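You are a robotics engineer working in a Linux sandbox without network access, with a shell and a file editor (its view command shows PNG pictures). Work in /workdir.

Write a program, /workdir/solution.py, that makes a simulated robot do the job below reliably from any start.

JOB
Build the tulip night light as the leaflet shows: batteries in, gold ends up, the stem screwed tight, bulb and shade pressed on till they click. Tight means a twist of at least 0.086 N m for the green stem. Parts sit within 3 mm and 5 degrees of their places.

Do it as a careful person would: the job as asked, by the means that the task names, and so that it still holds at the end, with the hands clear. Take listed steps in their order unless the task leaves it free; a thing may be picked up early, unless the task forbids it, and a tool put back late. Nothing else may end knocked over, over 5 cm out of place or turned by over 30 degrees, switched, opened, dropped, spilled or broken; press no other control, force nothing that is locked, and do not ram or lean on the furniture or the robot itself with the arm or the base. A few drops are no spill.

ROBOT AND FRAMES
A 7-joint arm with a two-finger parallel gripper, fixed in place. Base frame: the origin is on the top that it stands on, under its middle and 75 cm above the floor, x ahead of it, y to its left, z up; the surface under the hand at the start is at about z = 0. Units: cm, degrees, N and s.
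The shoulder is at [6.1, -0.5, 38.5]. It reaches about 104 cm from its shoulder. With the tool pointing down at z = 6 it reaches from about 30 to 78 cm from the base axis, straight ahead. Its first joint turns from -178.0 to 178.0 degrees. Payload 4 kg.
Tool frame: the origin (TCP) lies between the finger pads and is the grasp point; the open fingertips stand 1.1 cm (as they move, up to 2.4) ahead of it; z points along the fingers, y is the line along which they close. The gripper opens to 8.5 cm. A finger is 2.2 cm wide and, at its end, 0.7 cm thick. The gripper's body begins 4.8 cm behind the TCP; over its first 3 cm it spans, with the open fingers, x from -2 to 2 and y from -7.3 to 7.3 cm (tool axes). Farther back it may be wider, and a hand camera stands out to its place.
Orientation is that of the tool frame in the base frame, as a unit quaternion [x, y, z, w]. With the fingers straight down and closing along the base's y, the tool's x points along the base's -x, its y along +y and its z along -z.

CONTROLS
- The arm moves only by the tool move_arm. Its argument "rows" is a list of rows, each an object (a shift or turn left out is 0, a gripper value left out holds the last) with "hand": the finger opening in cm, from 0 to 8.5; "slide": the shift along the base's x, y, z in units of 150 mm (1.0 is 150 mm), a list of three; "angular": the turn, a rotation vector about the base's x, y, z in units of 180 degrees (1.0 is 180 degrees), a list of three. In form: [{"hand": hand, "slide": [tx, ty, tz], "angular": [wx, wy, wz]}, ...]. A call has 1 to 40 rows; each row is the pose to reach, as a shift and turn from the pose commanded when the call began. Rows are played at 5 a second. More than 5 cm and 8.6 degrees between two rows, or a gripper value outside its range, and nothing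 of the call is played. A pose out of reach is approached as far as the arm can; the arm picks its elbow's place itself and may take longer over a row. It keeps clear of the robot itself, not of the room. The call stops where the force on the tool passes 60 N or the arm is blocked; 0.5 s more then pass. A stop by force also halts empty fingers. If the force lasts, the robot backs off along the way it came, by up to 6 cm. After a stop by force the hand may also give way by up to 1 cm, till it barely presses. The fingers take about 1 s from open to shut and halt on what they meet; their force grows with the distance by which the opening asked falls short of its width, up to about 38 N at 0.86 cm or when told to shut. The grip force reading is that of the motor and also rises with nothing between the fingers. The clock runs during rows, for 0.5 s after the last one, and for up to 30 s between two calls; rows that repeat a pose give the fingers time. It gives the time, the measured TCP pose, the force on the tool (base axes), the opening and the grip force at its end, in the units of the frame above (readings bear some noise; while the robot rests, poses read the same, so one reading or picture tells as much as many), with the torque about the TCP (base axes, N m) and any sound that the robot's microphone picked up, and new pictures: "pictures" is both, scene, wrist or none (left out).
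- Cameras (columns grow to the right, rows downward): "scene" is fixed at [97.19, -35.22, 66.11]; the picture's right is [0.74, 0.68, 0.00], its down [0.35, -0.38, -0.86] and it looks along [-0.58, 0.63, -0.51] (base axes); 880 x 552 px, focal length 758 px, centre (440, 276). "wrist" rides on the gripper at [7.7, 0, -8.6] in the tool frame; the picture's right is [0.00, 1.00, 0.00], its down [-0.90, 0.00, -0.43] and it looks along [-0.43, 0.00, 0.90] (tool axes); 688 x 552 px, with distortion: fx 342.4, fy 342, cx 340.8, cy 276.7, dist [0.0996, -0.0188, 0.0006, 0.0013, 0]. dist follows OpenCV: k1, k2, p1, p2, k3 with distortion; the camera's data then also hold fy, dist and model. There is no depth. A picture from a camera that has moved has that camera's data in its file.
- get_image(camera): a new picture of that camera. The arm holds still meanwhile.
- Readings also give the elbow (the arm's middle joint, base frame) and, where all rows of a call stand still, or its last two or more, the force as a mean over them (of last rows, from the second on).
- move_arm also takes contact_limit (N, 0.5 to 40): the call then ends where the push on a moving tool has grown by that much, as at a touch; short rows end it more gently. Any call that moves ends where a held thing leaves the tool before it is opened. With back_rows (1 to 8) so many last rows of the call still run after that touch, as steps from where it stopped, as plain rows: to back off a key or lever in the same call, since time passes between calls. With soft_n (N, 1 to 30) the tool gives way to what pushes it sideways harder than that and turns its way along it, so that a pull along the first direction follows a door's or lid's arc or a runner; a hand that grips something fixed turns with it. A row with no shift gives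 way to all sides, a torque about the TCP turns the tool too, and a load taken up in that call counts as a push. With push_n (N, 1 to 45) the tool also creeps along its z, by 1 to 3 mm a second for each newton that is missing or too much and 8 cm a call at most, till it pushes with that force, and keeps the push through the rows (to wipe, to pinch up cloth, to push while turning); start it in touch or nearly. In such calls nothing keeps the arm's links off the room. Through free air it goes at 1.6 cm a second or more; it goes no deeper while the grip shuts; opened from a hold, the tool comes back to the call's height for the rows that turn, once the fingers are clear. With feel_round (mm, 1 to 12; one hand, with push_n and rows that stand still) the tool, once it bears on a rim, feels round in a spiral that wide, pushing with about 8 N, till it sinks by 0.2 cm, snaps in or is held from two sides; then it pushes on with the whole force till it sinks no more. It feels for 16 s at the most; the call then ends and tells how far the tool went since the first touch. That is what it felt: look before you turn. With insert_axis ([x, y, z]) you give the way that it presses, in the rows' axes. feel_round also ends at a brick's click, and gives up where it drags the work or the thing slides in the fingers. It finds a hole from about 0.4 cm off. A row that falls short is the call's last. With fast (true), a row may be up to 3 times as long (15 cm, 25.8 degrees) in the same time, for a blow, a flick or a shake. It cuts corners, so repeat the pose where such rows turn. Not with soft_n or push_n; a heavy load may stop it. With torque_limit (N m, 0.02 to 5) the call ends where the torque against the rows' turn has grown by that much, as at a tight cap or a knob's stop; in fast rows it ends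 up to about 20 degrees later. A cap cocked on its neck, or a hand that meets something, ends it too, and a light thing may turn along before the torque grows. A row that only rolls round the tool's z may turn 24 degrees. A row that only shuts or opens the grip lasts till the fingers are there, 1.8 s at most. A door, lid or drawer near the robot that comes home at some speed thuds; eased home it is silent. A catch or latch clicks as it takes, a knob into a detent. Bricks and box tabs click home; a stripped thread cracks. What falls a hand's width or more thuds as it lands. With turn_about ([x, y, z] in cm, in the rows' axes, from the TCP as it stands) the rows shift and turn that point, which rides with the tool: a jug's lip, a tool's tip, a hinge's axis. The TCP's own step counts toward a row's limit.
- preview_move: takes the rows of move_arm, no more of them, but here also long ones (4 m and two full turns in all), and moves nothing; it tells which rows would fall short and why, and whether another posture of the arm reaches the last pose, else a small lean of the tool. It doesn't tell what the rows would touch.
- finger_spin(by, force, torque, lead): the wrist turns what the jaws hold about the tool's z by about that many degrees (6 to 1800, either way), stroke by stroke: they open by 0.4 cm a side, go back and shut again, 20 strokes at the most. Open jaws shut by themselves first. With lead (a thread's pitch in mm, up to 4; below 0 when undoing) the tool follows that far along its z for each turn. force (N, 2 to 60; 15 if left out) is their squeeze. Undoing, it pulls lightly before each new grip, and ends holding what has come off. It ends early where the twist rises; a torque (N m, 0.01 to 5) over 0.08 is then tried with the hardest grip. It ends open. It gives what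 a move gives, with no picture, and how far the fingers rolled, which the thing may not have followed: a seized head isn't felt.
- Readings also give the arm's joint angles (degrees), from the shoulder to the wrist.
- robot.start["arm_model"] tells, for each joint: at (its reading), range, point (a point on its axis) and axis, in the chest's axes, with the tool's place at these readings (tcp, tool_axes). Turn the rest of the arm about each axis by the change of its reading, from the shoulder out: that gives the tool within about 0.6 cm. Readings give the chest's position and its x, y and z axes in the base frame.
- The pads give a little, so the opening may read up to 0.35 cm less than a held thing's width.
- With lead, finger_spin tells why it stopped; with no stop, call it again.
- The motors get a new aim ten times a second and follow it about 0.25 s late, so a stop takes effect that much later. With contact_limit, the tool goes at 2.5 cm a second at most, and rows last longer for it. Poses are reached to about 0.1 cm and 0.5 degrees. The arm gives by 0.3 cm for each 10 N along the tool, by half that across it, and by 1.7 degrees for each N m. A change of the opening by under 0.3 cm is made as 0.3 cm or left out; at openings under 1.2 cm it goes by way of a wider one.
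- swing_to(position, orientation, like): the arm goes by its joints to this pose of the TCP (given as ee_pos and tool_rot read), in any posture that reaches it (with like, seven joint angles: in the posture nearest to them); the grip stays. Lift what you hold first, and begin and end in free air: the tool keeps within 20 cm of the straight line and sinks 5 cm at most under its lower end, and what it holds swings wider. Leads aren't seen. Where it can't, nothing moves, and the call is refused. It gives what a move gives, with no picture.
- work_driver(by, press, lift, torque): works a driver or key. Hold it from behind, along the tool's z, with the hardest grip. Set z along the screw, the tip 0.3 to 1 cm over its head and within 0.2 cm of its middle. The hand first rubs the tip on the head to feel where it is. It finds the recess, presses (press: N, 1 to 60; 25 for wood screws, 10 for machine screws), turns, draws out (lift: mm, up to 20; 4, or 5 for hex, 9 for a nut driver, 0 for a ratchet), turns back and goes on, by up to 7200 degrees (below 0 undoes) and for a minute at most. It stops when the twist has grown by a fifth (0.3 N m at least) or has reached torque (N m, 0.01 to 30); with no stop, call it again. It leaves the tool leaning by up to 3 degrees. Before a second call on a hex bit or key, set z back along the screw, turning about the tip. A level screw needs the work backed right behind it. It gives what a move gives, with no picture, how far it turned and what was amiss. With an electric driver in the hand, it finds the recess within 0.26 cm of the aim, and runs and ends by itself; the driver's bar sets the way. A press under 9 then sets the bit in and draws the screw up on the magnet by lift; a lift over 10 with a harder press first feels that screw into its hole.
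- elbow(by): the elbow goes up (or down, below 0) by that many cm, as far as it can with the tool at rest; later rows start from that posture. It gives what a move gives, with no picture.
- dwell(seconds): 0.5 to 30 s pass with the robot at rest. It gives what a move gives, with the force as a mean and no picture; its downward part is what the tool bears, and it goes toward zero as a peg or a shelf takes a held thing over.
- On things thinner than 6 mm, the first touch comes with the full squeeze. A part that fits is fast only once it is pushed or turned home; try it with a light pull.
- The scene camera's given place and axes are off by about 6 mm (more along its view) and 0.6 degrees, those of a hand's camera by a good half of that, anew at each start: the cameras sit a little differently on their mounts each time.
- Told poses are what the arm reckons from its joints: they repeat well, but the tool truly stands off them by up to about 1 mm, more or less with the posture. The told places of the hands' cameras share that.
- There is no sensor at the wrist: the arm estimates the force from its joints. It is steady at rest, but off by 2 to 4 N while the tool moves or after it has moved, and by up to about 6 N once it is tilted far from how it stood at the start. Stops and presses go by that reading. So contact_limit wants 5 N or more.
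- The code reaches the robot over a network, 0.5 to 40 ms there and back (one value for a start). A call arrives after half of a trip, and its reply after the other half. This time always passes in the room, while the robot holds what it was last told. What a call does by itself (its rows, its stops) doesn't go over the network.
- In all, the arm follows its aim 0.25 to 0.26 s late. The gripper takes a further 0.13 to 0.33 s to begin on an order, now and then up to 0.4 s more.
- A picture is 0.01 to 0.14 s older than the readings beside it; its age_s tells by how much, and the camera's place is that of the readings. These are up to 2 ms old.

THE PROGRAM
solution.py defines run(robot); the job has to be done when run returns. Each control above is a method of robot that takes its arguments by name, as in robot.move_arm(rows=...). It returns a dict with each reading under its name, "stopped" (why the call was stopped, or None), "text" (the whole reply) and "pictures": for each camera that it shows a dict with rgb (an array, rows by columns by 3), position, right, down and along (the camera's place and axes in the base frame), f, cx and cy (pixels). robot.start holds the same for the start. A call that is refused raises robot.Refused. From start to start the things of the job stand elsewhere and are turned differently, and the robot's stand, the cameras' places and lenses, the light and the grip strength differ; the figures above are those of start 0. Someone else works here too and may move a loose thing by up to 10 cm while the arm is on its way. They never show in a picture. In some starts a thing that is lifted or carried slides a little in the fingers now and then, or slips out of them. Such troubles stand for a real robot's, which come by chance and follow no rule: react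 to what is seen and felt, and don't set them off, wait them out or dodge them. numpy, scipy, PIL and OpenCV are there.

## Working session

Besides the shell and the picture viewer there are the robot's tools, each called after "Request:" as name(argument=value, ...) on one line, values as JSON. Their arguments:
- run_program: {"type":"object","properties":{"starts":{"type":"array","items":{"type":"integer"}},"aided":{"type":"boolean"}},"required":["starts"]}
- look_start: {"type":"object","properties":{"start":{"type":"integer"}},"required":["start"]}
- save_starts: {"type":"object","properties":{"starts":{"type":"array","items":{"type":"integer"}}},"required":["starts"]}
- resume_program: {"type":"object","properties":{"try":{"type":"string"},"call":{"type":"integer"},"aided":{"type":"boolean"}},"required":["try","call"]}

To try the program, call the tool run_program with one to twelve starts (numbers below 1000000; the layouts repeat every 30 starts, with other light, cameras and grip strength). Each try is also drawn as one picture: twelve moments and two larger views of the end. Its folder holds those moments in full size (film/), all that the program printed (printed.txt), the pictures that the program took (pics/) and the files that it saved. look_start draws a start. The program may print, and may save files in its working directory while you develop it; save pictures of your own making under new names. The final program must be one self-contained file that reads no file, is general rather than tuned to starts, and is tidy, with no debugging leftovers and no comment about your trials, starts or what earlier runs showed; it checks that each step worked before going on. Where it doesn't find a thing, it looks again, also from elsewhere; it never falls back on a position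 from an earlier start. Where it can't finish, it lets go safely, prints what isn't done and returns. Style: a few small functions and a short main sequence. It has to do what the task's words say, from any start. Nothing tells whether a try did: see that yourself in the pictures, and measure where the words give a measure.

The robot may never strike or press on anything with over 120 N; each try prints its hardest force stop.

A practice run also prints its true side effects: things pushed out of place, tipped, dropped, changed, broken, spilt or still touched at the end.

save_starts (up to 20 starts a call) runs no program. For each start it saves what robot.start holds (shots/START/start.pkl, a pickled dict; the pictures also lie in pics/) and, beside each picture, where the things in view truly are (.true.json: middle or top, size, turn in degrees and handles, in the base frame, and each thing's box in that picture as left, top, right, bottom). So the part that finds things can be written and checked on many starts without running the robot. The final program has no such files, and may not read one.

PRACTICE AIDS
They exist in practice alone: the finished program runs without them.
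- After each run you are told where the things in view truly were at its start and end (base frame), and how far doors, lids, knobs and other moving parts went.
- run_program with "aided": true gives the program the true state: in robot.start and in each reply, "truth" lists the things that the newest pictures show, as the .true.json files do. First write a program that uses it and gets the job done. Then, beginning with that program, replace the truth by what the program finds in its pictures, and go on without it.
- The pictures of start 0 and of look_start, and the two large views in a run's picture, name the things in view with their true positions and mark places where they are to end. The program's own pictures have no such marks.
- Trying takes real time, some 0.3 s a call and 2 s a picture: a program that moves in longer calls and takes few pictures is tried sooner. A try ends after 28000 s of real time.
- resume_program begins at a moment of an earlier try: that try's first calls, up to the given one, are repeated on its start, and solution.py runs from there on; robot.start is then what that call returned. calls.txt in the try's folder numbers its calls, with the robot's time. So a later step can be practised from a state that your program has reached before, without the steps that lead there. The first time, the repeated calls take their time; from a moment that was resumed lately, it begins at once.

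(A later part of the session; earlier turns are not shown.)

```bash
cd /workdir; cat src/40* src/50* src/60*
```

```text
# ---------------------------------------------------------------- fitting shapes to pictures

Sight = namedtuple("Sight", "view free")  # a view and the pixels in which nothing hides the thing looked for
FIXED = 0.001  # as slack: no room to move


def draw(thing, view, margin):
    """The thing's pieces from far to near, a small picture of their numbers, and that picture's corner."""
    eye = moved(inverse(thing.pose), view.pose[:3, 3])
    pieces = sorted(thing.pieces, key=lambda piece: -norm(piece[1].mean(0) - eye))
    pieces = [(colour, points, view.project(moved(thing.pose, points))) for colour, points in pieces]
    pixels = np.vstack([pixels for _, _, pixels in pieces])
    low = np.clip(pixels.min(0) - margin, 0, view.size - 1).astype(int)
    high = np.clip(pixels.max(0) + margin, low + 1, view.size).astype(int)
    numbers = np.zeros((high - low)[::-1], np.uint8)
    for number, (_, _, pixels) in enumerate(pieces, 1):
        paint(numbers, pixels - low, number)
    return pieces, numbers, low


def overlap(thing, sights):
    """How well the pictures' colours fill the thing's outline, and end there: from 0 to 1."""
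    counts = {colour: np.zeros(3) for colour, _ in thing.pieces if colour}
    for view, free in sights:
        margin = int(1.2 * view.focal[0] / norm(view.pose[:3, 3] - thing.pose[:3, 3])) + 1
        pieces, numbers, (x, y) = draw(thing, view, margin)
        window = np.s_[y:y + numbers.shape[0], x:x + numbers.shape[1]]
        plain = (cv2.morphologyEx(numbers, cv2.MORPH_GRADIENT, np.ones((3, 3))) == 0) & free[window]
        around = (cv2.dilate(numbers, np.ones((2 * margin + 1,) * 2)) > 0) & (numbers == 0) & plain
        for colour, count in counts.items():
            drawn = np.array([False] + [piece[0] == colour for piece in pieces])[numbers] & plain
            match = view.match(colour)[window]
            count += match[drawn].sum(), drawn.sum(), 0 if colour in COMMON else match[around].sum()
    shared, drawn, stray = np.array(list(counts.values())).T
    return np.sum(shared / (drawn + stray + 3) * drawn ** 0.3) / (np.sum(drawn ** 0.3) + 1e-6)


def outline(thing, sight):
    """Evenly spaced visible points on the thing's outline, with their outward normals and colours."""
    view, free = sight
    pieces, numbers, corner = draw(thing, view, 4)
    colours = np.array([""] + [piece[0] for piece in pieces])
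    for number, (colour, points, pixels) in enumerate(pieces, 1):
        hull = cv2.convexHull(pixels.astype(np.float32), returnPoints=False)[:, 0]
        hull = np.r_[hull, hull[0]]
        run = np.r_[0, np.cumsum(norm(np.diff(pixels[hull], axis=0)))]
        places = np.linspace(0, run[-1], int(np.clip(run[-1] / 3, 12, 80)), endpoint=False)
        spots = np.column_stack([np.interp(places, run, column) for column in points[hull].T])
        middles = view.project(moved(thing.pose, spots))
        normals = (np.roll(middles, -1, 0) - np.roll(middles, 1, 0))[:, ::-1] * [1, -1]
        normals /= norm(normals)[:, None] + 1e-9
        inner, outer = (sample(numbers, middles - corner + way * normals, cv2.INTER_NEAREST) for way in (-1.5, 2.5))
        visible = (inner == number) & (outer < number) & (colours[outer] != colour)
        for way in (-2, 2):
            visible &= sample(free.view(np.uint8), middles + way * normals, cv2.INTER_NEAREST) > 0
        if colour and visible.any():
            yield colour, spots[visible], middles[visible], normals[visible]


def edges(thing, sight, reach):
    """For points on the outline: the edge found across it within reach (pixels), and how clear that edge is."""
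    found = [np.zeros((0, 8))]
    steps = np.arange(-reach - 3, reach + 3.1, 0.5)
    for colour, spots, middles, normals in outline(thing, sight):
        lines = middles[:, None] + normals[:, None] * steps[:, None]
        sideways = normals[:, None, ::-1] * [1, -1]
        rgb = sum(sample(sight.view.rgb, lines + way * sideways) for way in (-1, 0, 1)) / 3
        match = sample(sight.view.match(colour), lines)
        slope = norm(rgb[:, 4:] - rgb[:, :-4])
        before, peak, after = slope[:, 3:-5], slope[:, 4:-4], slope[:, 5:-3]
        change = (0.15 + match[:, 1:-11]) * (1.2 - (0.3 if colour in COMMON else 1) * match[:, 11:-1])
        clear = (peak >= before) & (peak >= after) & (peak > 0.025)
        clarity = clear * change * peak / (peak + 0.1)
        best = np.arange(len(spots)), np.argmax(clarity * np.exp(-0.5 * (steps[6:-6] / reach) ** 2), axis=1)
        bend = before[best] - 2 * peak[best] + after[best] - 1e-9
        offsets = steps[6:-6][best[1]] + np.clip(0.25 * (before[best] - after[best]) / bend, -0.25, 0.25)
        found.append(np.c_[spots, normals, middles + normals * offsets[:, None], clarity[best]])
    return np.vstack(found)


def misfit(thing, sights, found):
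    return np.concatenate([np.sum((sight.view.project(moved(thing.pose, rows[:, :3])) - rows[:, 5:7]) * rows[:, 3:5], 1)
                           for sight, rows in zip(sights, found)])


def nudge(numbers):
    return shift(numbers[:3]) @ turn(numbers[3:])


def fit(thing, sights, slack, axes=np.eye(4), reaches=(9, 5, 3, 2)):
    """Move the thing till its outline lies on the pictures' edges; gives the share of the outline that does.

    Slack is how far it may be off: three shifts and three turns in these axes, and six more for the camera's mount."""
    camera = sights[-1].view.camera
    start, mount, slack = thing.pose, camera.mount, np.array(slack, float)
    frame = pose(thing.middle(), axes[:3, :3])

    def residuals(numbers):
        thing.pose = frame @ nudge((numbers * slack)[:6]) @ inverse(frame) @ start
        if len(slack) > 6:
            camera.mount = mount @ nudge((numbers * slack)[6:])
        return misfit(thing, sights, found)

    numbers, unit = np.zeros(len(slack)), np.eye(len(slack))
    for reach in reaches:
        found = [edges(thing, sight, reach) for sight in sights]
        clarity = np.concatenate([rows[:, 7] for rows in found])
        errors = residuals(numbers)
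        slopes = np.column_stack([(residuals(numbers + 0.01 * step) - errors) / 0.01 for step in unit])
        step = np.zeros(len(slack))
        for _ in range(6):
            weights = clarity / (1 + ((errors + slopes @ step) / (0.3 * reach)) ** 2) / (0.35 * reach) ** 2
            step = -np.linalg.solve(slopes.T * weights @ slopes + unit, slopes.T * weights @ errors + numbers)
        numbers += step
        errors = residuals(numbers)
    if thing.is_round():
        thing.pose = pose(thing.pose[:3, 3], (turn_onto(start[:3, 2], thing.pose[:3, 2]) @ start)[:3, :3])
    return np.sum(ramp(clarity, 0.05, 0.25) * np.exp(-(errors / 1.2) ** 2)) / (len(errors) + 10)


def patches(sight, colour, height):
    """Pixels at the middles of the patches of a colour, and halfway between neighbouring patches."""
    view, free = sight
    _, _, stats, middles = cv2.connectedComponentsWithStats(((view.match(colour) > 0.5) & free).view(np.uint8))
    scales = view.focal[0] / norm(view.on_level(middles, height) - view.pose[:3, 3])
    kept = [n for n in np.argsort(-stats[:, 4]) if n and 0.3 < stats[n, 4] / scales[n] ** 2 < 150][:50]
    return [(middles[a] + middles[b]) / 2 for a, b in itertools.combinations_with_replacement(kept, 2)
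            if norm(middles[a] - middles[b]) < 5.5 * scales[a]]


# ---------------------------------------------------------------- the table and what is on it

SEEN = 0.5  # the overlap from which a thing counts as seen
LOOSE, FLAT = (1, 1, 0.3, 3, 3, 10), (0.5, 0.5, FIXED, FIXED, FIXED, 5)  # slack of a thing on the table
TROLLEY = np.array([-41, -4.5, 0])  # from the mat, as near as the corner of the trolley on its left may be
FLOOR = 11.5  # hand and load travel above this height, clear of any loose part


class Table:
    """The mat and the things on and around it."""

    def __init__(self, things):
        self.mat, self.things = np.eye(4), things

    def inside(self, points):
        """How far points are inside the mat's edge."""
        return np.min(MAT[:2] - np.abs(moved(inverse(self.mat), points)[..., :2]), axis=-1)

    def ground(self, points, margin=0.0):
        return MAT[2] * (self.inside(points) > -margin)

    def height(self, points):
        """How far the lowest of these points is above the mat or the table."""
        return np.min(points[:, 2] - self.ground(points, 0.5))

    def in_area(self, point):
        return self.inside(point) > -24 and moved(inverse(self.mat), point)[1] < MAT[1] + 4

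    def known(self, *but):
        return [thing for thing in self.things if thing.pose is not None and thing not in but]

    def obstacles(self, *but):
        return np.vstack([[[0, 0, -100]]] + [thing.body() for thing in self.known(*but)])

    def to_furniture(self, points):
        """How far points stay from the wall, the leaflet that leans behind the mat, and the trolley."""
        local = moved(inverse(self.mat), points)
        leaflet = np.minimum(0.88 * (MAT[1] + 1.4 + 0.53 * local[:, 2] - local[:, 1]), 33 - local[:, 1])
        beside = (local - TROLLEY)[:, :2] * [1, -1]
        trolley = norm(np.maximum(beside, 0)) + np.minimum(beside.max(1), 0)
        return min(leaflet.min(), trolley.min() + 2)

    def sight(self, view, thing, distance=None):
        """The view, less the hand and what may be taken for the thing or stands nearer than it (or than a distance)."""
        eye, bodies = view.pose[:3, 3], list(view.hand)
        distance = norm(thing.middle() - eye) if distance is None else distance
        for other in self.known(thing):
            for colour, points in other.pieces:
                if colour in thing.colours() or norm(moved(other.pose, points.mean(0)) - eye) < distance:
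                    bodies.append(moved(other.pose, points))
        hidden = np.zeros(view.size[::-1], np.uint8)
        for body in bodies:
            if view.depth(body).max() > 1:
                paint(hidden, view.project(body), 1)
        return Sight(view, cv2.dilate(hidden, np.ones((5, 5), np.uint8)) == 0)

    def guesses(self, thing, sights, attitudes, aloft):
        """Poses in these attitudes that put the thing on a patch of one of its colours."""
        lift, others = -moved(attitudes[0], thing.points())[:, 2].min(), cKDTree(self.obstacles(thing))
        for sight, colour in itertools.product(sights, thing.colours()[:2]):
            middle = np.vstack([points for own, points in thing.pieces if own == colour]).mean(0)
            height = lift + moved(attitudes[0], middle)[2]
            for pixel in patches(sight, colour, height):
                ground = self.ground(sight.view.on_level(pixel[None], height)[0])
                for level in np.arange(2, 21, 1.5) if aloft else [ground]:
                    place = sight.view.on_level(pixel[None], height + level)[0]
                    if others.query(place - height * Z)[0] < 2 if aloft else self.in_area(place):
                        yield from (shift(place - moved(attitude, middle)) @ attitude for attitude in attitudes)

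    def search(self, thing, views, aloft=False):
        """Look for a thing standing or lying on the table, or aloft on another; gives by how much the best fit wins."""
        if thing.pose is not None:
            thing.lost, thing.pose = thing.middle(), None
        sights, fits = [self.sight(view, thing, 0 if aloft else math.inf) for view in views], []
        for attitudes in thing.attitudes():
            guesses, tried = [], []
            for thing.pose in self.guesses(thing, sights, attitudes, aloft):
                guesses.append((overlap(thing, sights), thing.pose))
            for score, thing.pose in sorted(guesses, key=lambda pair: -pair[0]):
                if score < 0.2 or len(tried) > 8:
                    break
                if sum(norm(thing.middle() - middle) < 2 for middle in tried) < 3:
                    tried.append(thing.middle())
                    support = fit(thing, sights, (1, 1, 1, 15, 15, 15) if aloft else (1, 1, 0.25, 4, 4, 15))
                    score = overlap(thing, sights)
                    fits += [(score * support, thing.pose)] if score > SEEN and support > 0.3 else []
        fits.sort(key=lambda pair: -pair[0])
        thing.pose, thing.sights = fits[0][1] if fits else None, sights
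        rivals = [score for score, other in fits if angle_between(other[:3, 2], thing.pose[:3, 2]) > 30]
        return fits[0][0] - max(rivals, default=0) if fits else 0

    def refine(self, thing):
        """Fit a thing to its latest sights; one that rests flat on the mat or the table is set there exactly."""
        support = fit(thing, thing.sights, LOOSE, reaches=(12, 6, 3, 2))
        loose, foot, inside = thing.pose, thing.pose[:3, 3], self.inside(thing.body())
        astride = inside.max() > -0.5 and (inside.min() < 0.5 if tilt(loose) > 12 else self.inside(foot) < 1)
        level = MAT[2] * (foot[2] > MAT[2] / 2) if astride else self.ground(foot)
        if tilt(loose) < (2.5 if astride else 12) and abs(foot[2] - level) < 1:
            thing.pose = shift(*foot[:2], level) @ turn(Z, heading(loose[:3, 0]))
            fit(thing, thing.sights, FLAT, reaches=(4, 2))
            thing.yaw = heading(thing.pose[:3, 0])
        elif not astride and self.height(thing.body()) < 1:
            fits, middle = [(0.8 * support * overlap(thing, thing.sights), loose)], thing.middle()
            for rest in (norm(rest) for rest in RESTS.get(thing.kind, []) if abs(norm(rest) - tilt(loose)) < 25):
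                thing.pose = about(middle, tipping(loose, rest)) @ loose
                thing.pose = shift(0, 0, -self.height(thing.body())) @ thing.pose
                fits.append((fit(thing, thing.sights, FLAT) * overlap(thing, thing.sights), thing.pose))
            thing.pose = max(fits, key=lambda pair: pair[0])[1]

    def update(self, thing, view):
        """Take a new view of a thing into account; False if it isn't where it was."""
        before, sight = thing.pose, self.sight(view, thing)
        thing.sights = thing.sights[-2:] + [sight]
        self.refine(thing)
        if overlap(thing, [sight]) > SEEN + 0.1 and norm(thing.pose[:3, 3] - before[:3, 3]) < 1.5:
            return True
        self.search(thing, [view])
        return False

    def review(self, view, *but):
        """Search a view for the things that are missing, and for those that should show in it and don't."""
        for thing in (thing for thing in self.things if thing not in but):
            before, missing = thing.pose, thing.pose is None
            if not missing:
                sight = self.sight(view, thing)
                showing = sample(sight.free.view(np.uint8), view.project(thing.body()), cv2.INTER_NEAREST).mean()
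                missing = showing > 0.7 and overlap(thing, [sight]) < SEEN / 2
            if missing:
                self.search(thing, [view])
                thing.pose = before if thing.pose is None else thing.pose


# ---------------------------------------------------------------- looking and moving over the table

BACK = shift(0, 0, -6)  # from a grip to where the hand hovers before and after it


def clearance(tool, opening, obstacles, load=None):
    """The least distance, up to 3, from the hand and its load (points in the tool frame) to any obstacle point."""
    local = moved(inverse(tool), obstacles)
    local = local[np.abs(local[:, :2]).max(1) < 13]
    if not len(local):
        return 3.0
    boxes, folded = hand_boxes(opening), np.c_[local[:, 0], np.abs(local[:, 1]), local[:, 2]]
    room = norm(np.maximum(np.maximum(boxes[:, :1] - folded, folded - boxes[:, 1:]), 0)).min()
    return min(3.0, room, 3.0 if load is None else cKDTree(local).query(load, distance_upper_bound=3)[0].min())


def hand_points(tool, opening, load=None):
    points = box_corners(hand_boxes(opening)).reshape(-1, 3)
    return moved(tool, points if load is None else np.vstack([points, load]))


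class Worker:
    """The arm with its camera at the table. Grasp and width are those of the held thing, in the tool frame."""

    def __init__(self, robot, things):
        self.robot, self.arm, self.camera = robot, Arm(robot), Camera()
        self.eye = inverse(self.arm.tool) @ told_pose(robot.start["pictures"]["wrist"])
        self.table, self.held, self.grasp, self.width = Table(things), None, None, None
        self.locate_mat([View(robot.start["pictures"]["scene"], Camera())])

    def locate_mat(self, views):
        self.table.mat = find_mat(views, self.arm.shoulder)
        self.arm.shunned = moved(self.table.mat, TROLLEY)

    def load(self):
        return moved(self.grasp, self.held.points()) if self.held else None

    def crowding(self, tools, opening, obstacles, load=None, least=0.3):
        """A cost for how near arm, hand and load come to things and furniture; infinite if nearer than least."""
        room = min(clearance(tool, opening, obstacles, load) for tool in tools)
        hand, links = np.vstack([hand_points(tool, opening) for tool in tools]), self.arm.links(tools[0])
        room = min(room, norm(links[:, None] - obstacles).min() - LINK_RADIUS)
        gap = min(self.table.to_furniture(hand), self.table.to_furniture(links) - LINK_RADIUS + 2)
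        if room < least or gap < 0 or self.table.height(hand) < 0.08:
            return math.inf
        return 4 * ramp(room, 2.5, 0) ** 2 + 10 * ramp(gap, 6, 0) ** 2

    def go(self, goal, opening=None):
        """Travel to a pose, straight if it is near, else by way of the lowest safe height."""
        arm, load, obstacles = self.arm, self.load(), self.table.obstacles(self.held)
        before, after = arm.width, arm.width if opening is None else opening
        least = min(2.5, clearance(arm.aim, before, obstacles, load), clearance(goal, after, obstacles, load)) - 0.3

        def free(path, width):
            return all(clearance(tool, width, obstacles, load) >= least for tool in path)

        up = over = arm.aim
        near = rows_between(arm.aim, goal, 5) < 2.5 and abs(arm.posture(goal)[2] - arm.state["joint angles"][2]) < 15
        if not (near and free(straight(arm.aim, goal, 1), max(before, after))):
            for height in np.arange(FLOOR + 2, 46, 1.5):
                up, over = arm.raised(arm.aim, height), arm.raised(goal, height)
                sweep = arm.sweep(up, over)
                if (min(hand_points(tool, before, load)[:, 2].min() for tool in sweep) > FLOOR
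                        and free(straight(arm.aim, up, 1) + sweep, before) and free(straight(over, goal, 1), after)):
                    break
            else:
                raise Trouble("no free way was found")
        self.must(rows_between(arm.aim, up, 1) < 0.02 or arm.line(up))
        self.must(over is up or arm.swing(over))
        if abs(after - before) > 0.3:
            arm.grip(after)
        self.must(rows_between(arm.aim, goal, 1) < 0.02 or arm.line(goal))

    def must(self, arrived):
        if not arrived:
            raise Trouble(f"the arm stopped on its way: {self.arm.state['stopped']}")

    def look(self):
        picture = self.robot.get_image(camera="wrist")["pictures"]["wrist"]
        tool = told_pose(picture) @ inverse(self.eye)
        if self.held:
            self.held.pose = tool @ self.grasp
        return View(picture, self.camera, moved(tool, box_corners(hand_boxes(self.arm.width)[:4])))

    def viewpoint(self, target, distance, slant, earlier=(), thing=None):
        """A pose from which the camera sees a point at about this slant, and unlike the earlier views."""
        bearing, options = heading(target - self.arm.shoulder), []
        for lean, roll, pitch in itertools.product((-20, 0, 20, 40, 55), range(-120, 121, 30), (-15, 0, 15)):
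            tool = turn(Z, bearing) @ turn(Y, -lean) @ DOWN @ turn(Z, roll) @ turn(Y, pitch)
            eye = tool @ self.eye
            tool = shift(target - distance * eye[:3, 2] - eye[:3, 3]) @ tool
            alike = sum(ramp(norm(turn_vector(inverse(view.told) @ eye)), 90, 0) for view in earlier)
            options.append((self.arm.strain(tool) + 6 * alike + ((angle_between(eye[:3, 2], -Z) - slant) / 15) ** 2
                            + (abs(lean) + abs(pitch)) / 40 + rows_between(self.arm.aim, tool, 4) / 12, tool))
        obstacles, others = self.table.obstacles(self.held), self.table.obstacles(self.held, thing)

        def surcharge(tool):
            local = moved(inverse(tool @ self.eye), others)
            blocked = np.any((norm(local[:, :2]) < 2.5) & (local[:, 2] > 0) & (local[:, 2] < distance - 2))
            low = ramp(hand_points(tool, 8.5, self.load())[:, 2].min(), FLOOR, 0)
            return self.crowding([tool], 8.5, obstacles, self.load(), least=2.5) + 4 * blocked + 40 * low

        tool = cheapest(options, surcharge)[1]
        if tool is None:
            raise Trouble("a place can't be looked at")
        return tool

    def look_at(self, target, distance, slant=25, earlier=(), thing=None):
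        self.go(self.viewpoint(target, distance, slant, earlier, thing), None if self.held else 8.5)
        return self.look()

    def find(self, thing):
        """Look round till a thing is found: first where it was last, then all over the table."""
        places = [moved(self.table.mat, [x, y, 0]) for x, y in ((-15, 2), (15, 2), (30, -18), (0, -22), (-25, -15))]
        views = []
        for place in ([] if thing.lost is None else [[*thing.lost[:2], 2]] * 2) + places:
            views.append(self.look_at(np.array(place), 40, earlier=views[-1:]))
            self.table.search(thing, views[-1:])
            if thing.pose is None and len(views) > 1:
                self.table.search(thing, views[-2:], aloft=True)
            if thing.pose is not None:
                return
        raise Trouble(f"the {thing.kind} was not found")

    def inspect(self, thing):
        """Look closely at a thing, from more sides while it is unclear how it lies."""
        views = []
        for _ in range(5):
            if thing.pose is None:
                self.find(thing)
                views = []
            views.append(self.look_at(thing.middle(), 26, 33, views, thing))
            latest = [sight.view for sight in thing.sights[-2:]] + views[-1:]
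            for aloft in (False, True)[:len(latest)]:
                lead = self.table.search(thing, latest, aloft)
                if thing.pose is not None and min(overlap(thing, [sight]) for sight in thing.sights[-2:]) > SEEN:
                    break
            else:
                lead = min(self.table.search(thing, views[-1:]), 0)
            if lead > 0.08 or thing.pose is not None and len(views) > 2:
                return self.table.refine(thing)
        raise Trouble(f"the {thing.kind} can't be seen clearly")

    def check(self, thing):
        """Look whether a thing is still in its place; note also how the held one sits and which others have moved."""
        view = self.look()
        if self.held:
            self.check_grasp(view)
        stayed = self.table.update(thing, view)
        self.table.review(view, thing, self.held)
        return stayed

    def check_grasp(self, view):
        """See whether the held thing has slid down in the fingers, swung between them or left them."""
        thing, tool, fits = self.held, view.told @ inverse(self.eye), []
        sights, pads = [self.table.sight(view, thing)], moved(tool, Z)
        level = turn(Z, heading(tool[:3, 1]) - 90)
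        for drop, swing in itertools.product((0, 0.6, 1.3), (0, -12, 12, -25, 25, -45, 45)):
            thing.pose = shift(0, 0, -drop) @ about(pads, turn(tool[:3, 1], swing)) @ tool @ self.grasp
            support = fit(thing, sights, (0.04, FIXED, 0.4, FIXED, 2 if swing else FIXED, FIXED), axes=level)
            fits.append((support * overlap(thing, sights) - 0.03 * drop - 0.3 * bool(swing), thing.pose))
        thing.pose = max(fits, key=lambda pair: pair[0])[1]
        if self.arm.width < self.width - 0.8 or self.arm.width < 0.8 and overlap(thing, sights) < SEEN / 2:
            self.held, thing.pose, thing.lost = None, None, pads
            raise Trouble(f"the {thing.kind} slipped out of the fingers")
        self.grasp = inverse(tool) @ thing.pose

    def let_go(self, opening=None):
        """Open the fingers and draw the hand back along itself."""
        if self.held:
            self.held.pose, self.held.sights, self.held = self.arm.tool @ self.grasp, [], None
        self.arm.grip(opening or min(8.5, self.arm.width + 1.6))
        self.arm.line(self.arm.aim @ BACK)
        self.arm.berth = BERTH
```

```bash
cd /workdir; cat src/70* src/80* src/90*
```

```text
# ---------------------------------------------------------------- taking things and setting them down

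LEAN = 66  # the most that the fingers lean from straight down near the table
Grip = namedtuple("Grip", "tool site width opening mounts")


def lean(tool):
    return angle_between(tool[:3, 2], -Z)


def effort(arm, tool):
    return arm.strain(tool) + arm.strain(tool @ BACK)


def landings(thing, tool, width):
    """The attitudes in which a thing held like this can be set down; the nearer to standing, the cheaper."""
    now = tilt(thing.pose)
    goals = [0, min(now, RIGHTING.get(thing.kind, 0))] + [norm(rest) for rest in RESTS.get(thing.kind, [])]
    changes = [np.eye(4)]
    if now > 160:
        changes += [turn(tool[:3, 1], way * (now - goal)) for goal in goals for way in (-1, 1)]
    elif now < 12 or abs(tool[:3, 1] @ thing.pose[:3, 2]) < 0.2:
        changes += [tipping(thing.pose, goal) for goal in goals[:None if thing.is_round() else 2] if goal < now]
    for change in changes:
        rest = pose(rotation=(change @ thing.pose)[:3, :3])
        rest[2, 3] = -moved(rest, thing.points())[:, 2].min()
        hand = rest @ inverse(thing.pose) @ tool
        fall, stands = max(0, 0.15 - hand_points(hand, width)[:, 2].min()), tilt(rest) < goals[1] + 1
        if lean(hand) < LEAN and fall < (0.1 if stands and thing.kind not in RIGHTING else 0.8):
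            cost = tilt(rest) / 9 if stands else 10 + tilt(rest) / 30
            yield cost + 3 * fall + (lean(hand) / 45) ** 2, shift(0, 0, fall) @ rest


def grips(table, thing, skew=0):
    """The grips in which the pads get enough of a thing and the hand clears it and its support, each with a cost."""
    body = thing.body()
    floor = 0.15 + ramp(table.height(body), 1, 1.5) * table.height(body)
    for rank, hold in enumerate(HOLDS[thing.kind]):
        site = thing.pose @ hold.site
        for spin, pitch, spare in itertools.product(range(0, 360, hold.step), range(-170, 181, 10), (0, 0.4)):
            square = site @ turn(Z, spin) @ turn(Y, pitch) @ shift(0, 0, hold.depth - finger_tip(hold.width))
            if lean(square) > LEAN or abs(square[2, 1]) > 0.6:
                continue
            tool = about(site[:3, 3], turn(Z, skew)) @ square
            rise = shift(0, 0, spare + max(0, floor - table.height(hand_points(tool, hold.width))))
            tool, (across, _, along) = rise @ tool, moved(inverse(rise @ tool), site[:3, 3])
            bite = min(finger_tip(hold.width) - along, 1.1 - abs(across))
            if bite < 0.2 or clearance(rise @ square, hold.width + 0.4, body) < 0.05:
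                continue
            mounts = rank == pitch == spare == skew == 0 and tilt(thing.pose) < 12
            cost = rank + (lean(tool) / 45) ** 2 + (tool[2, 1] / 0.3) ** 2 + 3 * ramp(bite, 1, 0) + abs(skew) / 10
            if not mounts:
                cost += 8 + min([cost for cost, _ in landings(thing, tool, hold.width)], default=math.inf)
            for play, extra in ((2.4 + abs(skew) / 12, 0), (1.2, 1.5)):
                yield cost + extra, Grip(tool, site, hold.width, min(8.5, hold.width + play), mounts)


def choose_grip(worker, thing):
    """A grip from which a thing can be mounted, else one to bring it nearer to that."""
    arm, body, obstacles = worker.arm, thing.body(), worker.table.obstacles(thing)

    def surcharge(grip):
        way = [grip.tool, *straight(grip.tool, grip.tool @ BACK, 1.5)]
        if min(clearance(tool, grip.opening, body) for tool in way) < 0.2:
            return math.inf
        return worker.crowding(way, grip.opening, obstacles)

    for skews in ([0], [-20, 20, -40, 40], [-60, 60, 90]):
        options = [(cost + effort(arm, grip.tool) + rows_between(arm.aim, grip.tool, 4) / 20, grip)
                   for skew in skews for cost, grip in grips(worker.table, thing, skew)]
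        grip = cheapest(options, surcharge)[1]
        if grip:
            return grip
    raise Trouble(f"the {thing.kind} can't be gripped where it is")


def grab(worker, thing):
    """Shut the fingers on a thing; gives whether it can be mounted from this grip."""
    arm = worker.arm
    for _ in range(4):
        worker.inspect(thing)
        grip, seen = choose_grip(worker, thing), thing.pose
        worker.go(grip.tool @ BACK, grip.opening)
        if worker.check(thing):
            break
    else:
        raise Trouble(f"the {thing.kind} doesn't stay where it is")
    goal = thing.pose @ inverse(seen) @ grip.tool
    worker.must(arm.line(goal, 1.5, contact_limit=8) or norm((arm.tool - goal)[:3, 3]) < 0.4)
    arm.grip(0)
    if not -0.7 < arm.width - grip.width < (0.5 if grip.mounts else 1.3):
        worker.let_go(grip.opening)
        raise Trouble(f"the fingers missed the {thing.kind}")
    grasp = inverse(arm.tool) @ thing.pose
    site = grasp @ inverse(seen) @ grip.site
    worker.held, worker.grasp, worker.width = thing, shift(0, -site[1, 3], 0) @ grasp, arm.width
    return grip.mounts


def lift(worker):
    """Lift the held thing till it is clear of the others, and look how it sits in the fingers."""
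    others = cKDTree(worker.table.obstacles(worker.held))
    tools = [shift(0, 0, height) @ worker.arm.aim for height in range(4, 13)]
    clear = next((tool for tool in tools if others.query(moved(tool, worker.load()))[0].min() > 1.2), tools[-1])
    worker.must(worker.arm.line(clear, 1.5))
    worker.check_grasp(worker.look())


def awkwardness(worker, kind, foot):
    """How awkward it is for the arm to work from straight above on a thing that stands here."""
    radial = shift(*foot[:2], 0) @ turn(Z, heading(foot - worker.arm.shoulder))
    places = ((-3, 6), (3, 16), (0, 32)) if kind == "pot" else ((0, 4), (0, 11))
    return max(worker.arm.strain(radial @ shift(out, 0, height) @ DOWN) for out, height in places)


def spots(worker, thing):
    """Places on the mat with room round them and in easy reach, each with a cost."""
    table, radius, options, chosen = worker.table, norm(thing.points()[:, :2]).max(), [], []
    others = cKDTree(table.obstacles(thing)[:, :2])
    for x, y in itertools.product(np.arange(-24, 24.1, 1.5), np.arange(-15, 12.1, 1.5)):
        spot = moved(table.mat, [x, y, MAT[2]])
        reach, way = norm((spot - worker.arm.shoulder)[:2]), norm((spot - thing.middle())[:2])
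        if table.inside(spot) > max(radius + 1, 4) and awkwardness(worker, thing.kind, spot) < 1.5:
            options.append((((reach - 48) / 14) ** 2 + 12 * ramp(others.query(spot[:2])[0] - radius, 8, 0) ** 2
                            + way / (2 if thing.kind == "pot" else 30), spot))
    for cost, spot in sorted(options, key=lambda pair: pair[0]):
        if all(norm(spot - other) > 2.5 for _, other in chosen):
            chosen.append((cost, spot))
    return chosen[:16]


def choose_landing(worker):
    """The tool's pose for setting the held thing down on the mat so that it is easy to go on with."""
    arm, table, thing = worker.arm, worker.table, worker.held
    obstacles, opening, places = table.obstacles(thing), min(8.5, worker.width + 1.6), spots(worker, thing)
    middle = shift(moved(table.mat, MAT[2] * Z))

    def surcharge(motion):
        tool = motion @ landed @ inverse(worker.grasp)
        onward = [(cost + effort(arm, motion @ grip.tool), (motion @ grip.tool, grip.opening)) for cost, grip in later]
        return (worker.crowding([tool, tool @ BACK, shift(0, 0, 3) @ tool], opening, obstacles, worker.load())
                + cheapest(onward, lambda grip: worker.crowding([grip[0], grip[0] @ BACK], grip[1], obstacles))[0])

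    for _, rest in sorted(landings(thing, thing.pose @ inverse(worker.grasp), worker.width), key=lambda pair: pair[0]):
        landed = middle @ shift(*-moved(rest, thing.points()).mean(0)[:2], 0) @ rest
        resting = landed if tilt(rest) > 30 else middle @ tipping(rest, 0) @ pose(rotation=rest[:3, :3])
        later = sorted(grips(table, Thing(thing.kind).at(resting)), key=lambda pair: pair[0])
        later = [(cost - later[0][0], grip) for cost, grip in later[:30] if cost < later[0][0] + 4]
        options = []
        for (cost, spot), yaw in itertools.product(places, range(-180, 180, 20)):
            motion = shift(spot) @ turn(Z, yaw) @ inverse(middle)
            cost += effort(arm, motion @ landed @ inverse(worker.grasp)) + abs(yaw) / (4 if thing.kind == "pot" else 200)
            options.append((cost, motion))
        motion = cheapest(options, surcharge)[1]
        if motion is not None:
            return motion @ landed @ inverse(worker.grasp)
    raise Trouble(f"there is no room to set the {thing.kind} down")


def lower(worker):
    """Lower the held thing till it rests, and let it go."""
    arm = worker.arm
    low = worker.table.height(hand_points(arm.aim, worker.width, worker.load()))
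    if arm.line(shift(0, 0, 0.6 - low) @ arm.aim, 1, contact_limit=8):
        arm.line(shift(0, 0, -0.6) @ arm.aim, 0.15, contact_limit=6)
    worker.let_go()


def set_down(worker):
    worker.go(shift(0, 0, 3) @ choose_landing(worker))
    worker.check_grasp(worker.look())
    lower(worker)


# ---------------------------------------------------------------- the steps of the leaflet

def screw(worker, lamp):
    """Turn the stem down its thread, each turn from right over the post, till a second try finds it tight as well."""
    arm, tight = worker.arm, False
    above = shift(*lamp.pose[:2, 3], arm.tool[2, 3]) @ turn(Z, heading(arm.tool[:3, 0])) @ DOWN
    arm.grip(worker.width + 1)
    for _ in range(10):
        arm.aim = arm.tool
        worker.must(arm.line(above))
        was_tight, tight = tight, not arm.call("finger_spin", by=360, force=15, torque=0.12, lead=4)
        if tight and "twist" not in arm.state["stopped"]:
            raise Trouble(f"screwing stopped: {arm.state['stopped']}")
        if tight and was_tight and abs(arm.state["fingers rolled"]) < 20:
            return
    raise Trouble("the stem doesn't get tight")


def press(worker, _):
    """Push harder step by step till the part clicks home, then ease off."""
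    arm = worker.arm
    for force in (12, 17, 21, 24, 27, 30, 30):
        if "snap" not in arm.heard:
            arm.call("move_arm", rows=[{}] * 8, push_n=force)
    arm.call("move_arm", rows=[{}] * 6, push_n=2)
    if "snap" not in arm.heard:
        raise Trouble("no click was heard")


# Heights of the part's foot above the pot's: where it meets the lamp, from where it is in, how far it is lowered
# and where it ends. Then its place across the pot, the colours that it covers, and how it is made fast.
class Step(namedtuple("Step", "kind entry inside lowered seat x covers fasten")):
    def uncovered(self, pieces):
        return [piece for piece in pieces if piece[0] not in self.covers]


STEPS = [
    Step("battery", POT_TOP, 3.6, 2.5, 1.9, HOLE_OFFSET, ["blue"], None),
    Step("battery", POT_TOP, 3.6, 2.5, 1.9, -HOLE_OFFSET, ["blue"], None),
    Step("cover", 9.7, 5.7, 5.2, 5.2, 0, ["gold", "hole", "dark"], None),
    Step("stem", 9.7, 9.25, 8.9, 8.6, 0, [], screw),
    Step("ring", 18.6, 12.0, 10.4, 10.4, 0, [], None),
    Step("bulb", 18.6, 18.1, 17.6, 17.6, 0, ["gold"], press),
    Step("shade", 20.6, 18.6, 18.1, 18.1, 0, ["yellow", "dark"], press),
]


def on_lamp(worker, lamp, step, height, spin):
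    """The tool's pose that holds the part in line with its seat, at a height."""
    return lamp.pose @ shift(step.x, 0, height) @ turn(Z, spin) @ inverse(worker.grasp)


def choose_spin(worker, lamp, step):
    """How to turn the held part about its axis so that the hand has room at the lamp."""
    arm, body, others, options = worker.arm, lamp.body(), worker.table.obstacles(worker.held, lamp), []
    for spin in range(0, 360, 15):
        low, high = (on_lamp(worker, lamp, step, height, spin) for height in (step.inside - 0.4, step.entry + 5))
        cost = arm.strain(low) + arm.strain(high) + 20 * ramp(clearance(low, worker.width, body), 0.6, 0)
        cost += abs(arm.posture(low)[6] + 80) / 10 if step.fasten is screw else 0
        cost += 5 if spin % 180 and not worker.held.is_round() else 0
        options.append((cost, (spin, low)))
    best = cheapest(options, lambda option: worker.crowding([option[1]], worker.width + 1.6, others))[1]
    if best is None:
        raise Trouble(f"the {step.kind} can't be brought to the lamp")
    return best[0]


def line_up(worker, lamp, step):
    """Bring the held part just over its seat, looking from aside and then in line; gives its spin."""
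    worker.arm.berth = BERTH + 9 * (step.fasten is screw)  # each stroke of the wrist swings the elbow to the left
    for _ in range(4):
        spin = choose_spin(worker, lamp, step)
        aside = on_lamp(worker, lamp, step, step.entry + 5.5, spin) @ shift(-4, 0, 0)
        worker.go(worker.arm.raised(aside, 0))
        if worker.check(lamp):
            worker.go(on_lamp(worker, lamp, step, step.entry + 1.5, spin))
            if worker.check(lamp):
                return spin
        worker.inspect(lamp)
    raise Trouble("the lamp doesn't stay where it is")


def insert(worker, lamp, step):
    """Lower the held part onto its seat; where it bears on a rim, feel for the way in, else line it up anew."""
    arm = worker.arm

    def height():
        return (inverse(lamp.pose) @ arm.tool @ worker.grasp)[2, 3]

    for _ in range(2):
        spin = line_up(worker, lamp, step)
        axis = worker.grasp[:3, 2]
        if step.fasten and (angle_between(axis, -Z) > 5 or norm(np.cross(worker.grasp[:3, 3], axis)) > 0.35):
            raise Trouble(f"the {step.kind} sits askew in the fingers")
        depth = next((height for height in np.arange(step.lowered, step.inside, 0.1)
                      if clearance(on_lamp(worker, lamp, step, height, spin), worker.width, lamp.body()) > 0.2),
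                     step.inside - 0.1)
        worker.must(arm.line(on_lamp(worker, lamp, step, step.entry + 0.8, spin), 0.5))
        arm.aim = arm.tool
        for goal in (step.entry + 0.3, depth):
            arm.line(on_lamp(worker, lamp, step, goal, spin), 0.25, contact_limit=6)
        if height() > step.inside:
            arm.call("move_arm", rows=[{}] * 4, push_n=9, feel_round=4)
        if arm.width < worker.width - 0.8:
            worker.check_grasp(worker.look())
        if height() < step.inside:
            return
        arm.line(shift(0, 0, step.entry + 1.5 - height()) @ arm.aim, 1)
    raise Trouble(f"the {step.kind} doesn't go in")


def may_be_on(worker, lamp, part):
    """Whether a part was let go or lost above the lamp."""
    if worker.held or part.pose is not None and worker.table.height(part.body()) < 1:
        return False
    place = part.lost if part.pose is None else part.middle()
    return place is not None and norm((place - lamp.pose[:3, 3])[:2]) < 8


def seat_gap(worker, lamp, part, step):
    """Look how far a part is off its seat; infinite if it leans or isn't there."""
    table, views, before = worker.table, [], (lamp.pieces, part.pieces)
    seat, gap = shift(step.x, 0, step.seat), math.inf
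    lamp.pieces, part.pieces = map(step.uncovered, before)
    try:
        while len(views) < 3 and gap > 0.3:
            views.append(worker.look_at(part.at(lamp.pose @ seat).middle(), 28, 35, views, lamp))
            lamp.sights, part.sights = ([table.sight(view, thing) for view in views] for thing in (lamp, part))
            table.refine(lamp)
            guesses = [lamp.pose @ seat @ attitude for attitude in part.attitudes()[0]]
            part.pose = max(guesses, key=lambda guess: overlap(part.at(guess), part.sights))
            fit(part, part.sights, (0.12, 0.12, 0.6, 2, 2, 6))
            seen, off = overlap(part, part.sights) > SEEN, inverse(lamp.pose @ seat) @ part.pose
            gap = norm(off[:3, 3]) if seen and tilt(off) < 5 else math.inf
    finally:
        lamp.pieces, part.pieces = before
    if not seen:
        part.pose, part.lost = None, part.middle()
    return gap


def join(table, lamp, part, step):
    """Count a mounted part to the lamp from now on."""
    seat = shift(step.x, 0, step.seat) @ turn(Z, heading((inverse(lamp.pose) @ part.pose)[:3, 0]))
    lamp.pieces = step.uncovered(lamp.pieces + [(colour, moved(seat, points)) for colour, points in part.pieces])
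    table.things.remove(part)


def recover(worker):
    """Lift the hand clear and set down what it still holds."""
    try:
        worker.arm.line(worker.arm.raised(shift(0, 0, 3) @ worker.arm.aim, 0))
        if worker.held:
            worker.check_grasp(worker.look())
            set_down(worker)
    except Trouble as trouble:
        print(trouble)


def put_on(worker, lamp, part, step, placed):
    """Bring a part to its seat, unless it is placed there, or else to a better place; gives whether it was made fast."""
    ready = not worker.held and grab(worker, part)
    worker.arm.heard = ""
    if not (ready and placed and step.fasten):
        lift(worker)
        if not ready:
            set_down(worker)
            return False
        insert(worker, lamp, step)
    try:
        if step.fasten:
            step.fasten(worker, lamp)
    finally:
        worker.let_go()
    return bool(step.fasten)


def mount(worker, lamp, step):
    """Do one step, trying anew till the part is seen in its place."""
    part, fast = next(thing for thing in worker.table.things if thing.kind == step.kind), False
    for _ in range(10):
        try:
            if lamp.pose is None:
                worker.inspect(lamp)
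            gap = seat_gap(worker, lamp, part, step) if fast or may_be_on(worker, lamp, part) else math.inf
            if gap < 0.45 if fast else gap < 0.35 and not step.fasten:
                return join(worker.table, lamp, part, step)
            if fast:
                worker.inspect(lamp)
            else:
                fast = put_on(worker, lamp, part, step, gap < 0.7)
        except Trouble as trouble:
            print(trouble)
            recover(worker)
    raise Trouble(f"the {step.kind} could not be mounted")


# ---------------------------------------------------------------- the job

MOUNT = (0.3, 0.3, 0.3, 0.4, 0.4, 0.4)  # slack of the hand's camera on its mount


def survey(worker, pot):
    """Find the mat and the things on the table, and learn from the pot how the hand's camera sits."""
    arm, table = worker.arm, worker.table
    places = [moved(table.mat, [x, 0, 0]) for x in (-12, 12)]
    clear = arm.raised(pose(moved(table.mat, [0, -10, arm.aim[2, 3]]), arm.aim[:3, :3]), 33)
    worker.must(arm.line(clear, 4) and arm.swing(worker.viewpoint(places[0], 50, 15)))
    views = [worker.look(), worker.look_at(places[1], 50, 15)]
    worker.locate_mat(views)
    for thing in table.things:
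        table.search(thing, views)
    for _ in range(3):
        worker.inspect(pot)
        close = [pot.sights[-1].view]
        for distance, slant in ((24, 20), (30, 35), (24, 25)):
            close.append(worker.look_at(pot.middle(), distance, slant, close, pot))
        sights = [table.sight(view, pot) for view in close]
        if all(overlap(pot, [sight]) > SEEN for sight in sights):
            break
    else:
        raise Trouble("the pot can't be seen clearly")
    pot.sights = sights[-3:]
    sights += [sight for sight in (table.sight(view, pot) for view in views) if overlap(pot, [sight]) > SEEN + 0.2]
    fit(pot, sights, LOOSE + MOUNT)
    table.refine(pot)
    if tilt(pot.pose) < 1:
        fit(pot, sights, FLAT + MOUNT, reaches=(4, 3, 2))
    table.review(close[-1], pot)


def is_handy(worker, thing):
    """Whether a thing stands upright and in easy reach, and the pot also well on the mat."""
    foot = thing.pose[:3, 3]
    return (tilt(thing.pose) < 12 and awkwardness(worker, thing.kind, foot) < 3
            and (thing.kind != "pot" or worker.table.inside(foot) > 3.5))


def lay_out(worker, thing):
    """Stand a thing up, fetch it nearer or move it onto the mat, as far as that is needed."""
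    for _ in range(6):
        try:
            if not worker.held:
                if thing.pose is None or not is_handy(worker, thing):
                    worker.inspect(thing)
                if is_handy(worker, thing):
                    return
                grab(worker, thing)
                lift(worker)
            set_down(worker)
            worker.inspect(thing)
        except Trouble as trouble:
            print(trouble)
            recover(worker)


def run(robot):
    lamp, parts, left = Thing("pot"), [Thing(step.kind) for step in STEPS], list(STEPS)
    worker = Worker(robot, [lamp, Thing("stand"), *parts])
    try:
        survey(worker, lamp)
        for thing in (lamp, *parts):
            lay_out(worker, thing)
        while left:
            mount(worker, lamp, left[0])
            left.pop(0)
        print("The night light is built.")
    except Trouble as trouble:
        recover(worker)
        if worker.held:
            lower(worker)
        print(f"Stopped because {trouble}. Not mounted: {', '.join(step.kind for step in left)}.")
```

```bash
cd /workdir; cat dev/proxy.py dev/m2.py dev/lg.sh dev/build.sh dev/t_trolley.py; sed -n 1,60p dev/rec.py; ls; ls -d */018* 2>/dev/null | head -3
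```

```text
# ---- development only
import pickle, time, traceback
np.set_printoptions(precision=2, suppress=True, linewidth=200)
def LOG(*a):
    with open('log.txt','a') as f: print(*a,file=f)
class Proxy:
    def __init__(s,robot):
        s._r=robot; s.start=robot.start; s.Refused=robot.Refused; s.n=0; s.rec=[]; s.truth=robot.start.get('truth'); s.last=robot.start
        s._keep('start',{},robot.start)
    def _keep(s,name,k,r):
        d={a:b for a,b in r.items() if a!='pictures'}; d['pictures']={}
        for c,p in (r.get('pictures') or {}).items():
            q=dict(p); q['png']=cv2.imencode('.png',q.pop('rgb'))[1]; d['pictures'][c]=q
        d['state']={a:s.last[a] for a in ('ee_pos','tool_rot','gripper_width','time')}
        with open('rec.pkl','ab') as f: pickle.dump((s.n,name,k,d),f)
    def __getattr__(s,name):
        def f(**k):
            try: r=getattr(s._r,name)(**k)
            except s.Refused as e:
                LOG(s.n,name,'REFUSED',e); raise
            s.n+=1
            if r.get('truth'): s.truth=r['truth']
            if 'ee_pos' in r: s.last=r
            s._keep(name,k,r)
            if name=='preview_move':
                if 'would fall short' in r['text']: LOG(s.n,'preview',r['text'][:300].replace('\n',' '))
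            elif name=='get_image': LOG(s.n,'picture')
            else:
                extra=[l for l in r['text'].split('\n') if not l.startswith(('time','ee_pos','tool_rot','contact_force:','moment:','gripper_','joint','elbow','chest','pictures'))]
                LOG(s.n,name,{a:(b if a!='rows' else len(b)) for a,b in k.items() if a not in('position','orientation','like')},'t%.0f'%r['time'],np.array(r['ee_pos']),'F',r['contact_force'],'w%.2f'%r['gripper_width'],'q',[round(q) for q in r['joint angles']],' | '.join(extra)[:260])
            return r
        return f
def true_things(truth):
    if isinstance(truth,dict): truth=truth.get('things',truth)
    return truth or []
HEIGHT=dict(pot=9.7,battery=5.0,cover=3.4,stem=10.0,ring=6.4,bulb=3.0,shade=5.3,stand=1.8)
def true_error(truth,thing):
    c=[x for x in true_things(truth) if x['name'].endswith(thing.kind) and (thing.kind!='stand' or 'battery' in x['name'])]
    if thing.pose is None: return '%s NONE %s'%(thing.kind,[x['centre'] for x in c])
    m=moved(thing.pose,[0,0,HEIGHT[thing.kind]/2])
    s='%s %s tilt %.1f'%(thing.kind,m,tilt(thing.pose))
    if not c: return s
    x=min(c,key=lambda x:norm(m-x['centre']))
    return s+' ERR %s true tilt %.0f'%(m-x['centre'],x['tilt'])+(' dyaw %.0f'%((heading(thing.pose[:,0])-x['yaw']+90)%180-90) if thing.kind in('pot','ring') else '')
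_run=run
def fresh(R):
    if R.truth is None: return []
    return true_things(R._r.preview_move(rows=[dict(slide=[0,0,0])]).get('truth'))
def wrap(owner,name,after):
    f=getattr(owner,name) if owner else globals()[name]
    def g(*a,**k):
        t0=time.process_time()
        try: r=f(*a,**k)
        except Trouble as e:
            LOG('  !!',name,'TROUBLE',e); raise
        try: LOG('  >>',name,after(r,*a,**k),'[%.1fs]'%(time.process_time()-t0))
        except Exception: LOG('  >> log failure',name,traceback.format_exc()[-300:])
        return r
    setattr(owner,name,g) if owner else globals().__setitem__(name,g)
def run(robot):
    R=Proxy(robot); TR=lambda: true_things(R.truth)
    def q(t,s): return 'ov %.2f'%overlap(t,s) if t.pose is not None else ''
    wrap(Table,'search',lambda r,T,t,v,aloft=False:(true_error(TR(),t),'lead %.2f'%r,q(t,t.sights),len(v),'ALOFT'*aloft))
    wrap(Table,'update',lambda r,T,t,v:(r,true_error(TR(),t),q(t,t.sights[-1:])))
    wrap(Worker,'inspect',lambda r,w,t:(true_error(TR(),t),q(t,t.sights[-1:])))
    wrap(Worker,'check_grasp',lambda r,w,v:(true_error(TR(),w.held),q(w.held,[w.table.sight(v,w.held)]),'grasp %s axis %s'%(w.grasp[:3,3],w.grasp[:3,2])))
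    wrap(None,'choose_grip',lambda g,w,t:(t.kind,'mounts' if g.mounts else 'RESTAGE','lean %.0f'%lean(g.tool),'w',g.width,g.opening,'%s'%g.tool[:3,3]))
    wrap(None,'survey',lambda r,w,p:(true_error(TR(),p),'mount %s %s'%(w.camera.mount[:3,3],turn_vector(w.camera.mount))))
    wrap(None,'seat_gap',lambda r,w,l,p,s:('%.2f'%r,true_error(TR(),p),true_error(TR(),l),q(p,p.sights),p.pose is not None and 'off %s tilt %.1f'%((inverse(l.pose@shift(s.x,0,s.seat))@p.pose)[:3,3],tilt(inverse(l.pose)@p.pose))))
    for n in ('set_down','insert','mount','lay_out','choose_landing','recover'): wrap(None,n,lambda r,*a:'')
    try: _run(R)
    except Exception:
        LOG(traceback.format_exc()); print(traceback.format_exc()[-900:])
    print('time',R.last['time'],'calls',R.n)
#!/bin/bash
# lg.sh run from to [width]: compact log between call numbers
awk -v a=$2 -v b=$3 '/^[0-9]+ /{n=$1} n>=a && n<=b' /workdir/runs/$1/log.txt | sed -e 's/mean force: \[[^]]*\]//; s/; the commanded pose.*//; s/  */ /g; s/'"'"'//g; s/move_arm/mv/; s/the force on the tool changed by as much as was asked/CONTACT/; s/contact_limit/cl/; s/\[[0-9.]*s\]//' | cut -c1-${4:-200}
#!/bin/bash
# build.sh [dev main file]: concatenates the parts into solution.py
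cd /workdir
if [ -n "$1" ]; then cat src/*.py dev/proxy.py "$@" > solution.py; else cat src/*.py > solution.py; fi
python3 -m py_compile solution.py && wc -l solution.py
exec(open('/workdir/dev/rec.py').read())
def near(run):
    R=records(run); a=Arm(Fake(R[0][3])); T=None
    for n,name,k,d in R:
        for x in true_things(d.get('truth')):
            if x['name']=='cream trolley' and T is None: T=shift(x['centre'])@turn(Z,x['yaw'])
    if T is None: return print(run,'no trolley')
    half=np.array([23.5,37.6,68.4])/2; q0=None; out=[]
    for n,name,k,d in R:
        if 'joint angles' not in d or name=='get_image': continue
        q1=np.array(d['joint angles'])
        if q0 is not None:
            best=[]
            for u,q in enumerate(np.linspace(q0,q1,11)):
                ch=a.chain(q); el=moved(ch[2],a.pivots[3]); wr=moved(ch[4],a.pivots[5]); tool=ch[-1]@a.home
                for nm,P,r in (('upper',np.linspace(a.shoulder,el,12),5),('fore',np.linspace(el,wr,12),5),('hand',hand_points(tool,d['gripper_width']),0)):
                    L=moved(inverse(T),P); dd=norm(np.maximum(np.abs(L)-half,0))-r
                    best.append((round(float(dd.min()),1),nm,u,round(P[dd.argmin()][2])))
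            out.append((*min(best),n,name[:2],[round(x) for x in q1[:4]]))
        q0=q1
    print(run,*sorted(out)[:int(os.environ.get('N',4))],sep='\n   ')
for r in sys.argv[1:]: near(r)
import pickle,glob,sys,os,json,time
SRC=''.join(open(f).read() for f in sorted(glob.glob('/workdir/src/*.py')))+open('/workdir/dev/proxy.py').read()
exec(SRC)
def records(run):
    out=[]
    with open(f'/workdir/runs/{run}/rec.pkl','rb') as f:
        while True:
            try: out.append(pickle.load(f))
            except EOFError: return out
def pic(d,cam='wrist'):
    p=dict(d['pictures'][cam]); p['rgb']=cv2.imdecode(p['png'],1); return p
def tool_of(d): return pose(d['ee_pos'],Rotation.from_quat(d['tool_rot']).as_matrix())
def grid(ims,n,path='/tmp/a.png'):
    h=max(i.shape[0] for i in ims); w=max(i.shape[1] for i in ims)
    m=-(-len(ims)//n); W=np.zeros((h*m,w*n,3),np.uint8)
    for k,i in enumerate(ims): W[(k//n)*h:(k//n)*h+i.shape[0],(k%n)*w:(k%n)*w+i.shape[1]]=i
    cv2.imwrite(path,W[:,:,::-1])
def show(view): return (255*np.clip(view.rgb*0.75,0,1)**0.65).astype(np.uint8)
class Fake:
    def __init__(s,start): s.start=dict(start); s.start['pictures']={c:pic(start,c) for c in start['pictures']}
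def replay(run,kinds=('pot','stand','cover','shade','stem','ring','battery','battery','bulb')):
    R=records(run); things=[Thing(k) for k in kinds]; w=Worker(Fake(R[0][3]),things); views=[]
    for n,name,k,d in R[1:]:
        if name=='get_image' and 'wrist' in d['pictures']:
            p=pic(d); tool=told_pose(p)@inverse(w.eye)
            v=View(p,w.camera,moved(tool,box_corners(hand_boxes(d['state']['gripper_width'])[:4]))); v.n=n; v.truth=d.get('truth'); v.tool=tool; views.append(v)
    return w,things,views
def overlay(view,things,table=None,scale=1,edge=False):
    im=cv2.resize(show(view),None,fx=scale,fy=scale,interpolation=cv2.INTER_CUBIC)
    for t in things:
        if t.pose is None: continue
        s=table.sight(view,t) if table else Sight(view,np.ones(view.size[::-1],bool))
        for c,sp,m,nn in outline(t,s):
            for p in m: cv2.circle(im,tuple(np.round((p+.5)*scale-.5).astype(int)),0 if scale<3 else 1,(255,0,0),-1)
        if edge:
            for r in edges(t,s,2):
                if r[7]>.05: cv2.circle(im,tuple(np.round((r[5:7]+.5)*scale-.5).astype(int)),0 if scale<3 else 1,(0,255,255),-1)
    return im
def crop(im,view,point,half,scale=1):
    c=((view.project(np.array(point,float))+.5)*scale).astype(int); h=half*scale
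    im=cv2.copyMakeBorder(im,h,h,h,h,cv2.BORDER_CONSTANT); c=np.clip(c,0,np.array(im.shape[1::-1])-2*h)
    return im[c[1]:c[1]+2*h,c[0]:c[0]+2*h]
def true_thing(x):
    k=x['name'].split()[-1]; t=Thing(k)
    t.pose=shift(x['centre'])@turn(Z,x['yaw'])@turn(Y,x['tilt'])@shift(0,0,-HEIGHT[k]/2)
    if x['tilt']==0: t.pose[2,3]=x['foot_top_z'][0]
    return t
def truths(views):
    out={}
    for v in views:
        for x in true_things(v.truth):
            k=x['name'].split()[-1]
            if k in HOLDS or x['name']=='battery stand': out[(k,round(x['centre'][0]/3),round(x['centre'][1]/3))]=x
    return [true_thing(x) for x in out.values()]
__pycache__
dev
pics
runs
shots
solution.py
src
start0
runs/018_start104
runs/018_start127
runs/018_start130
```

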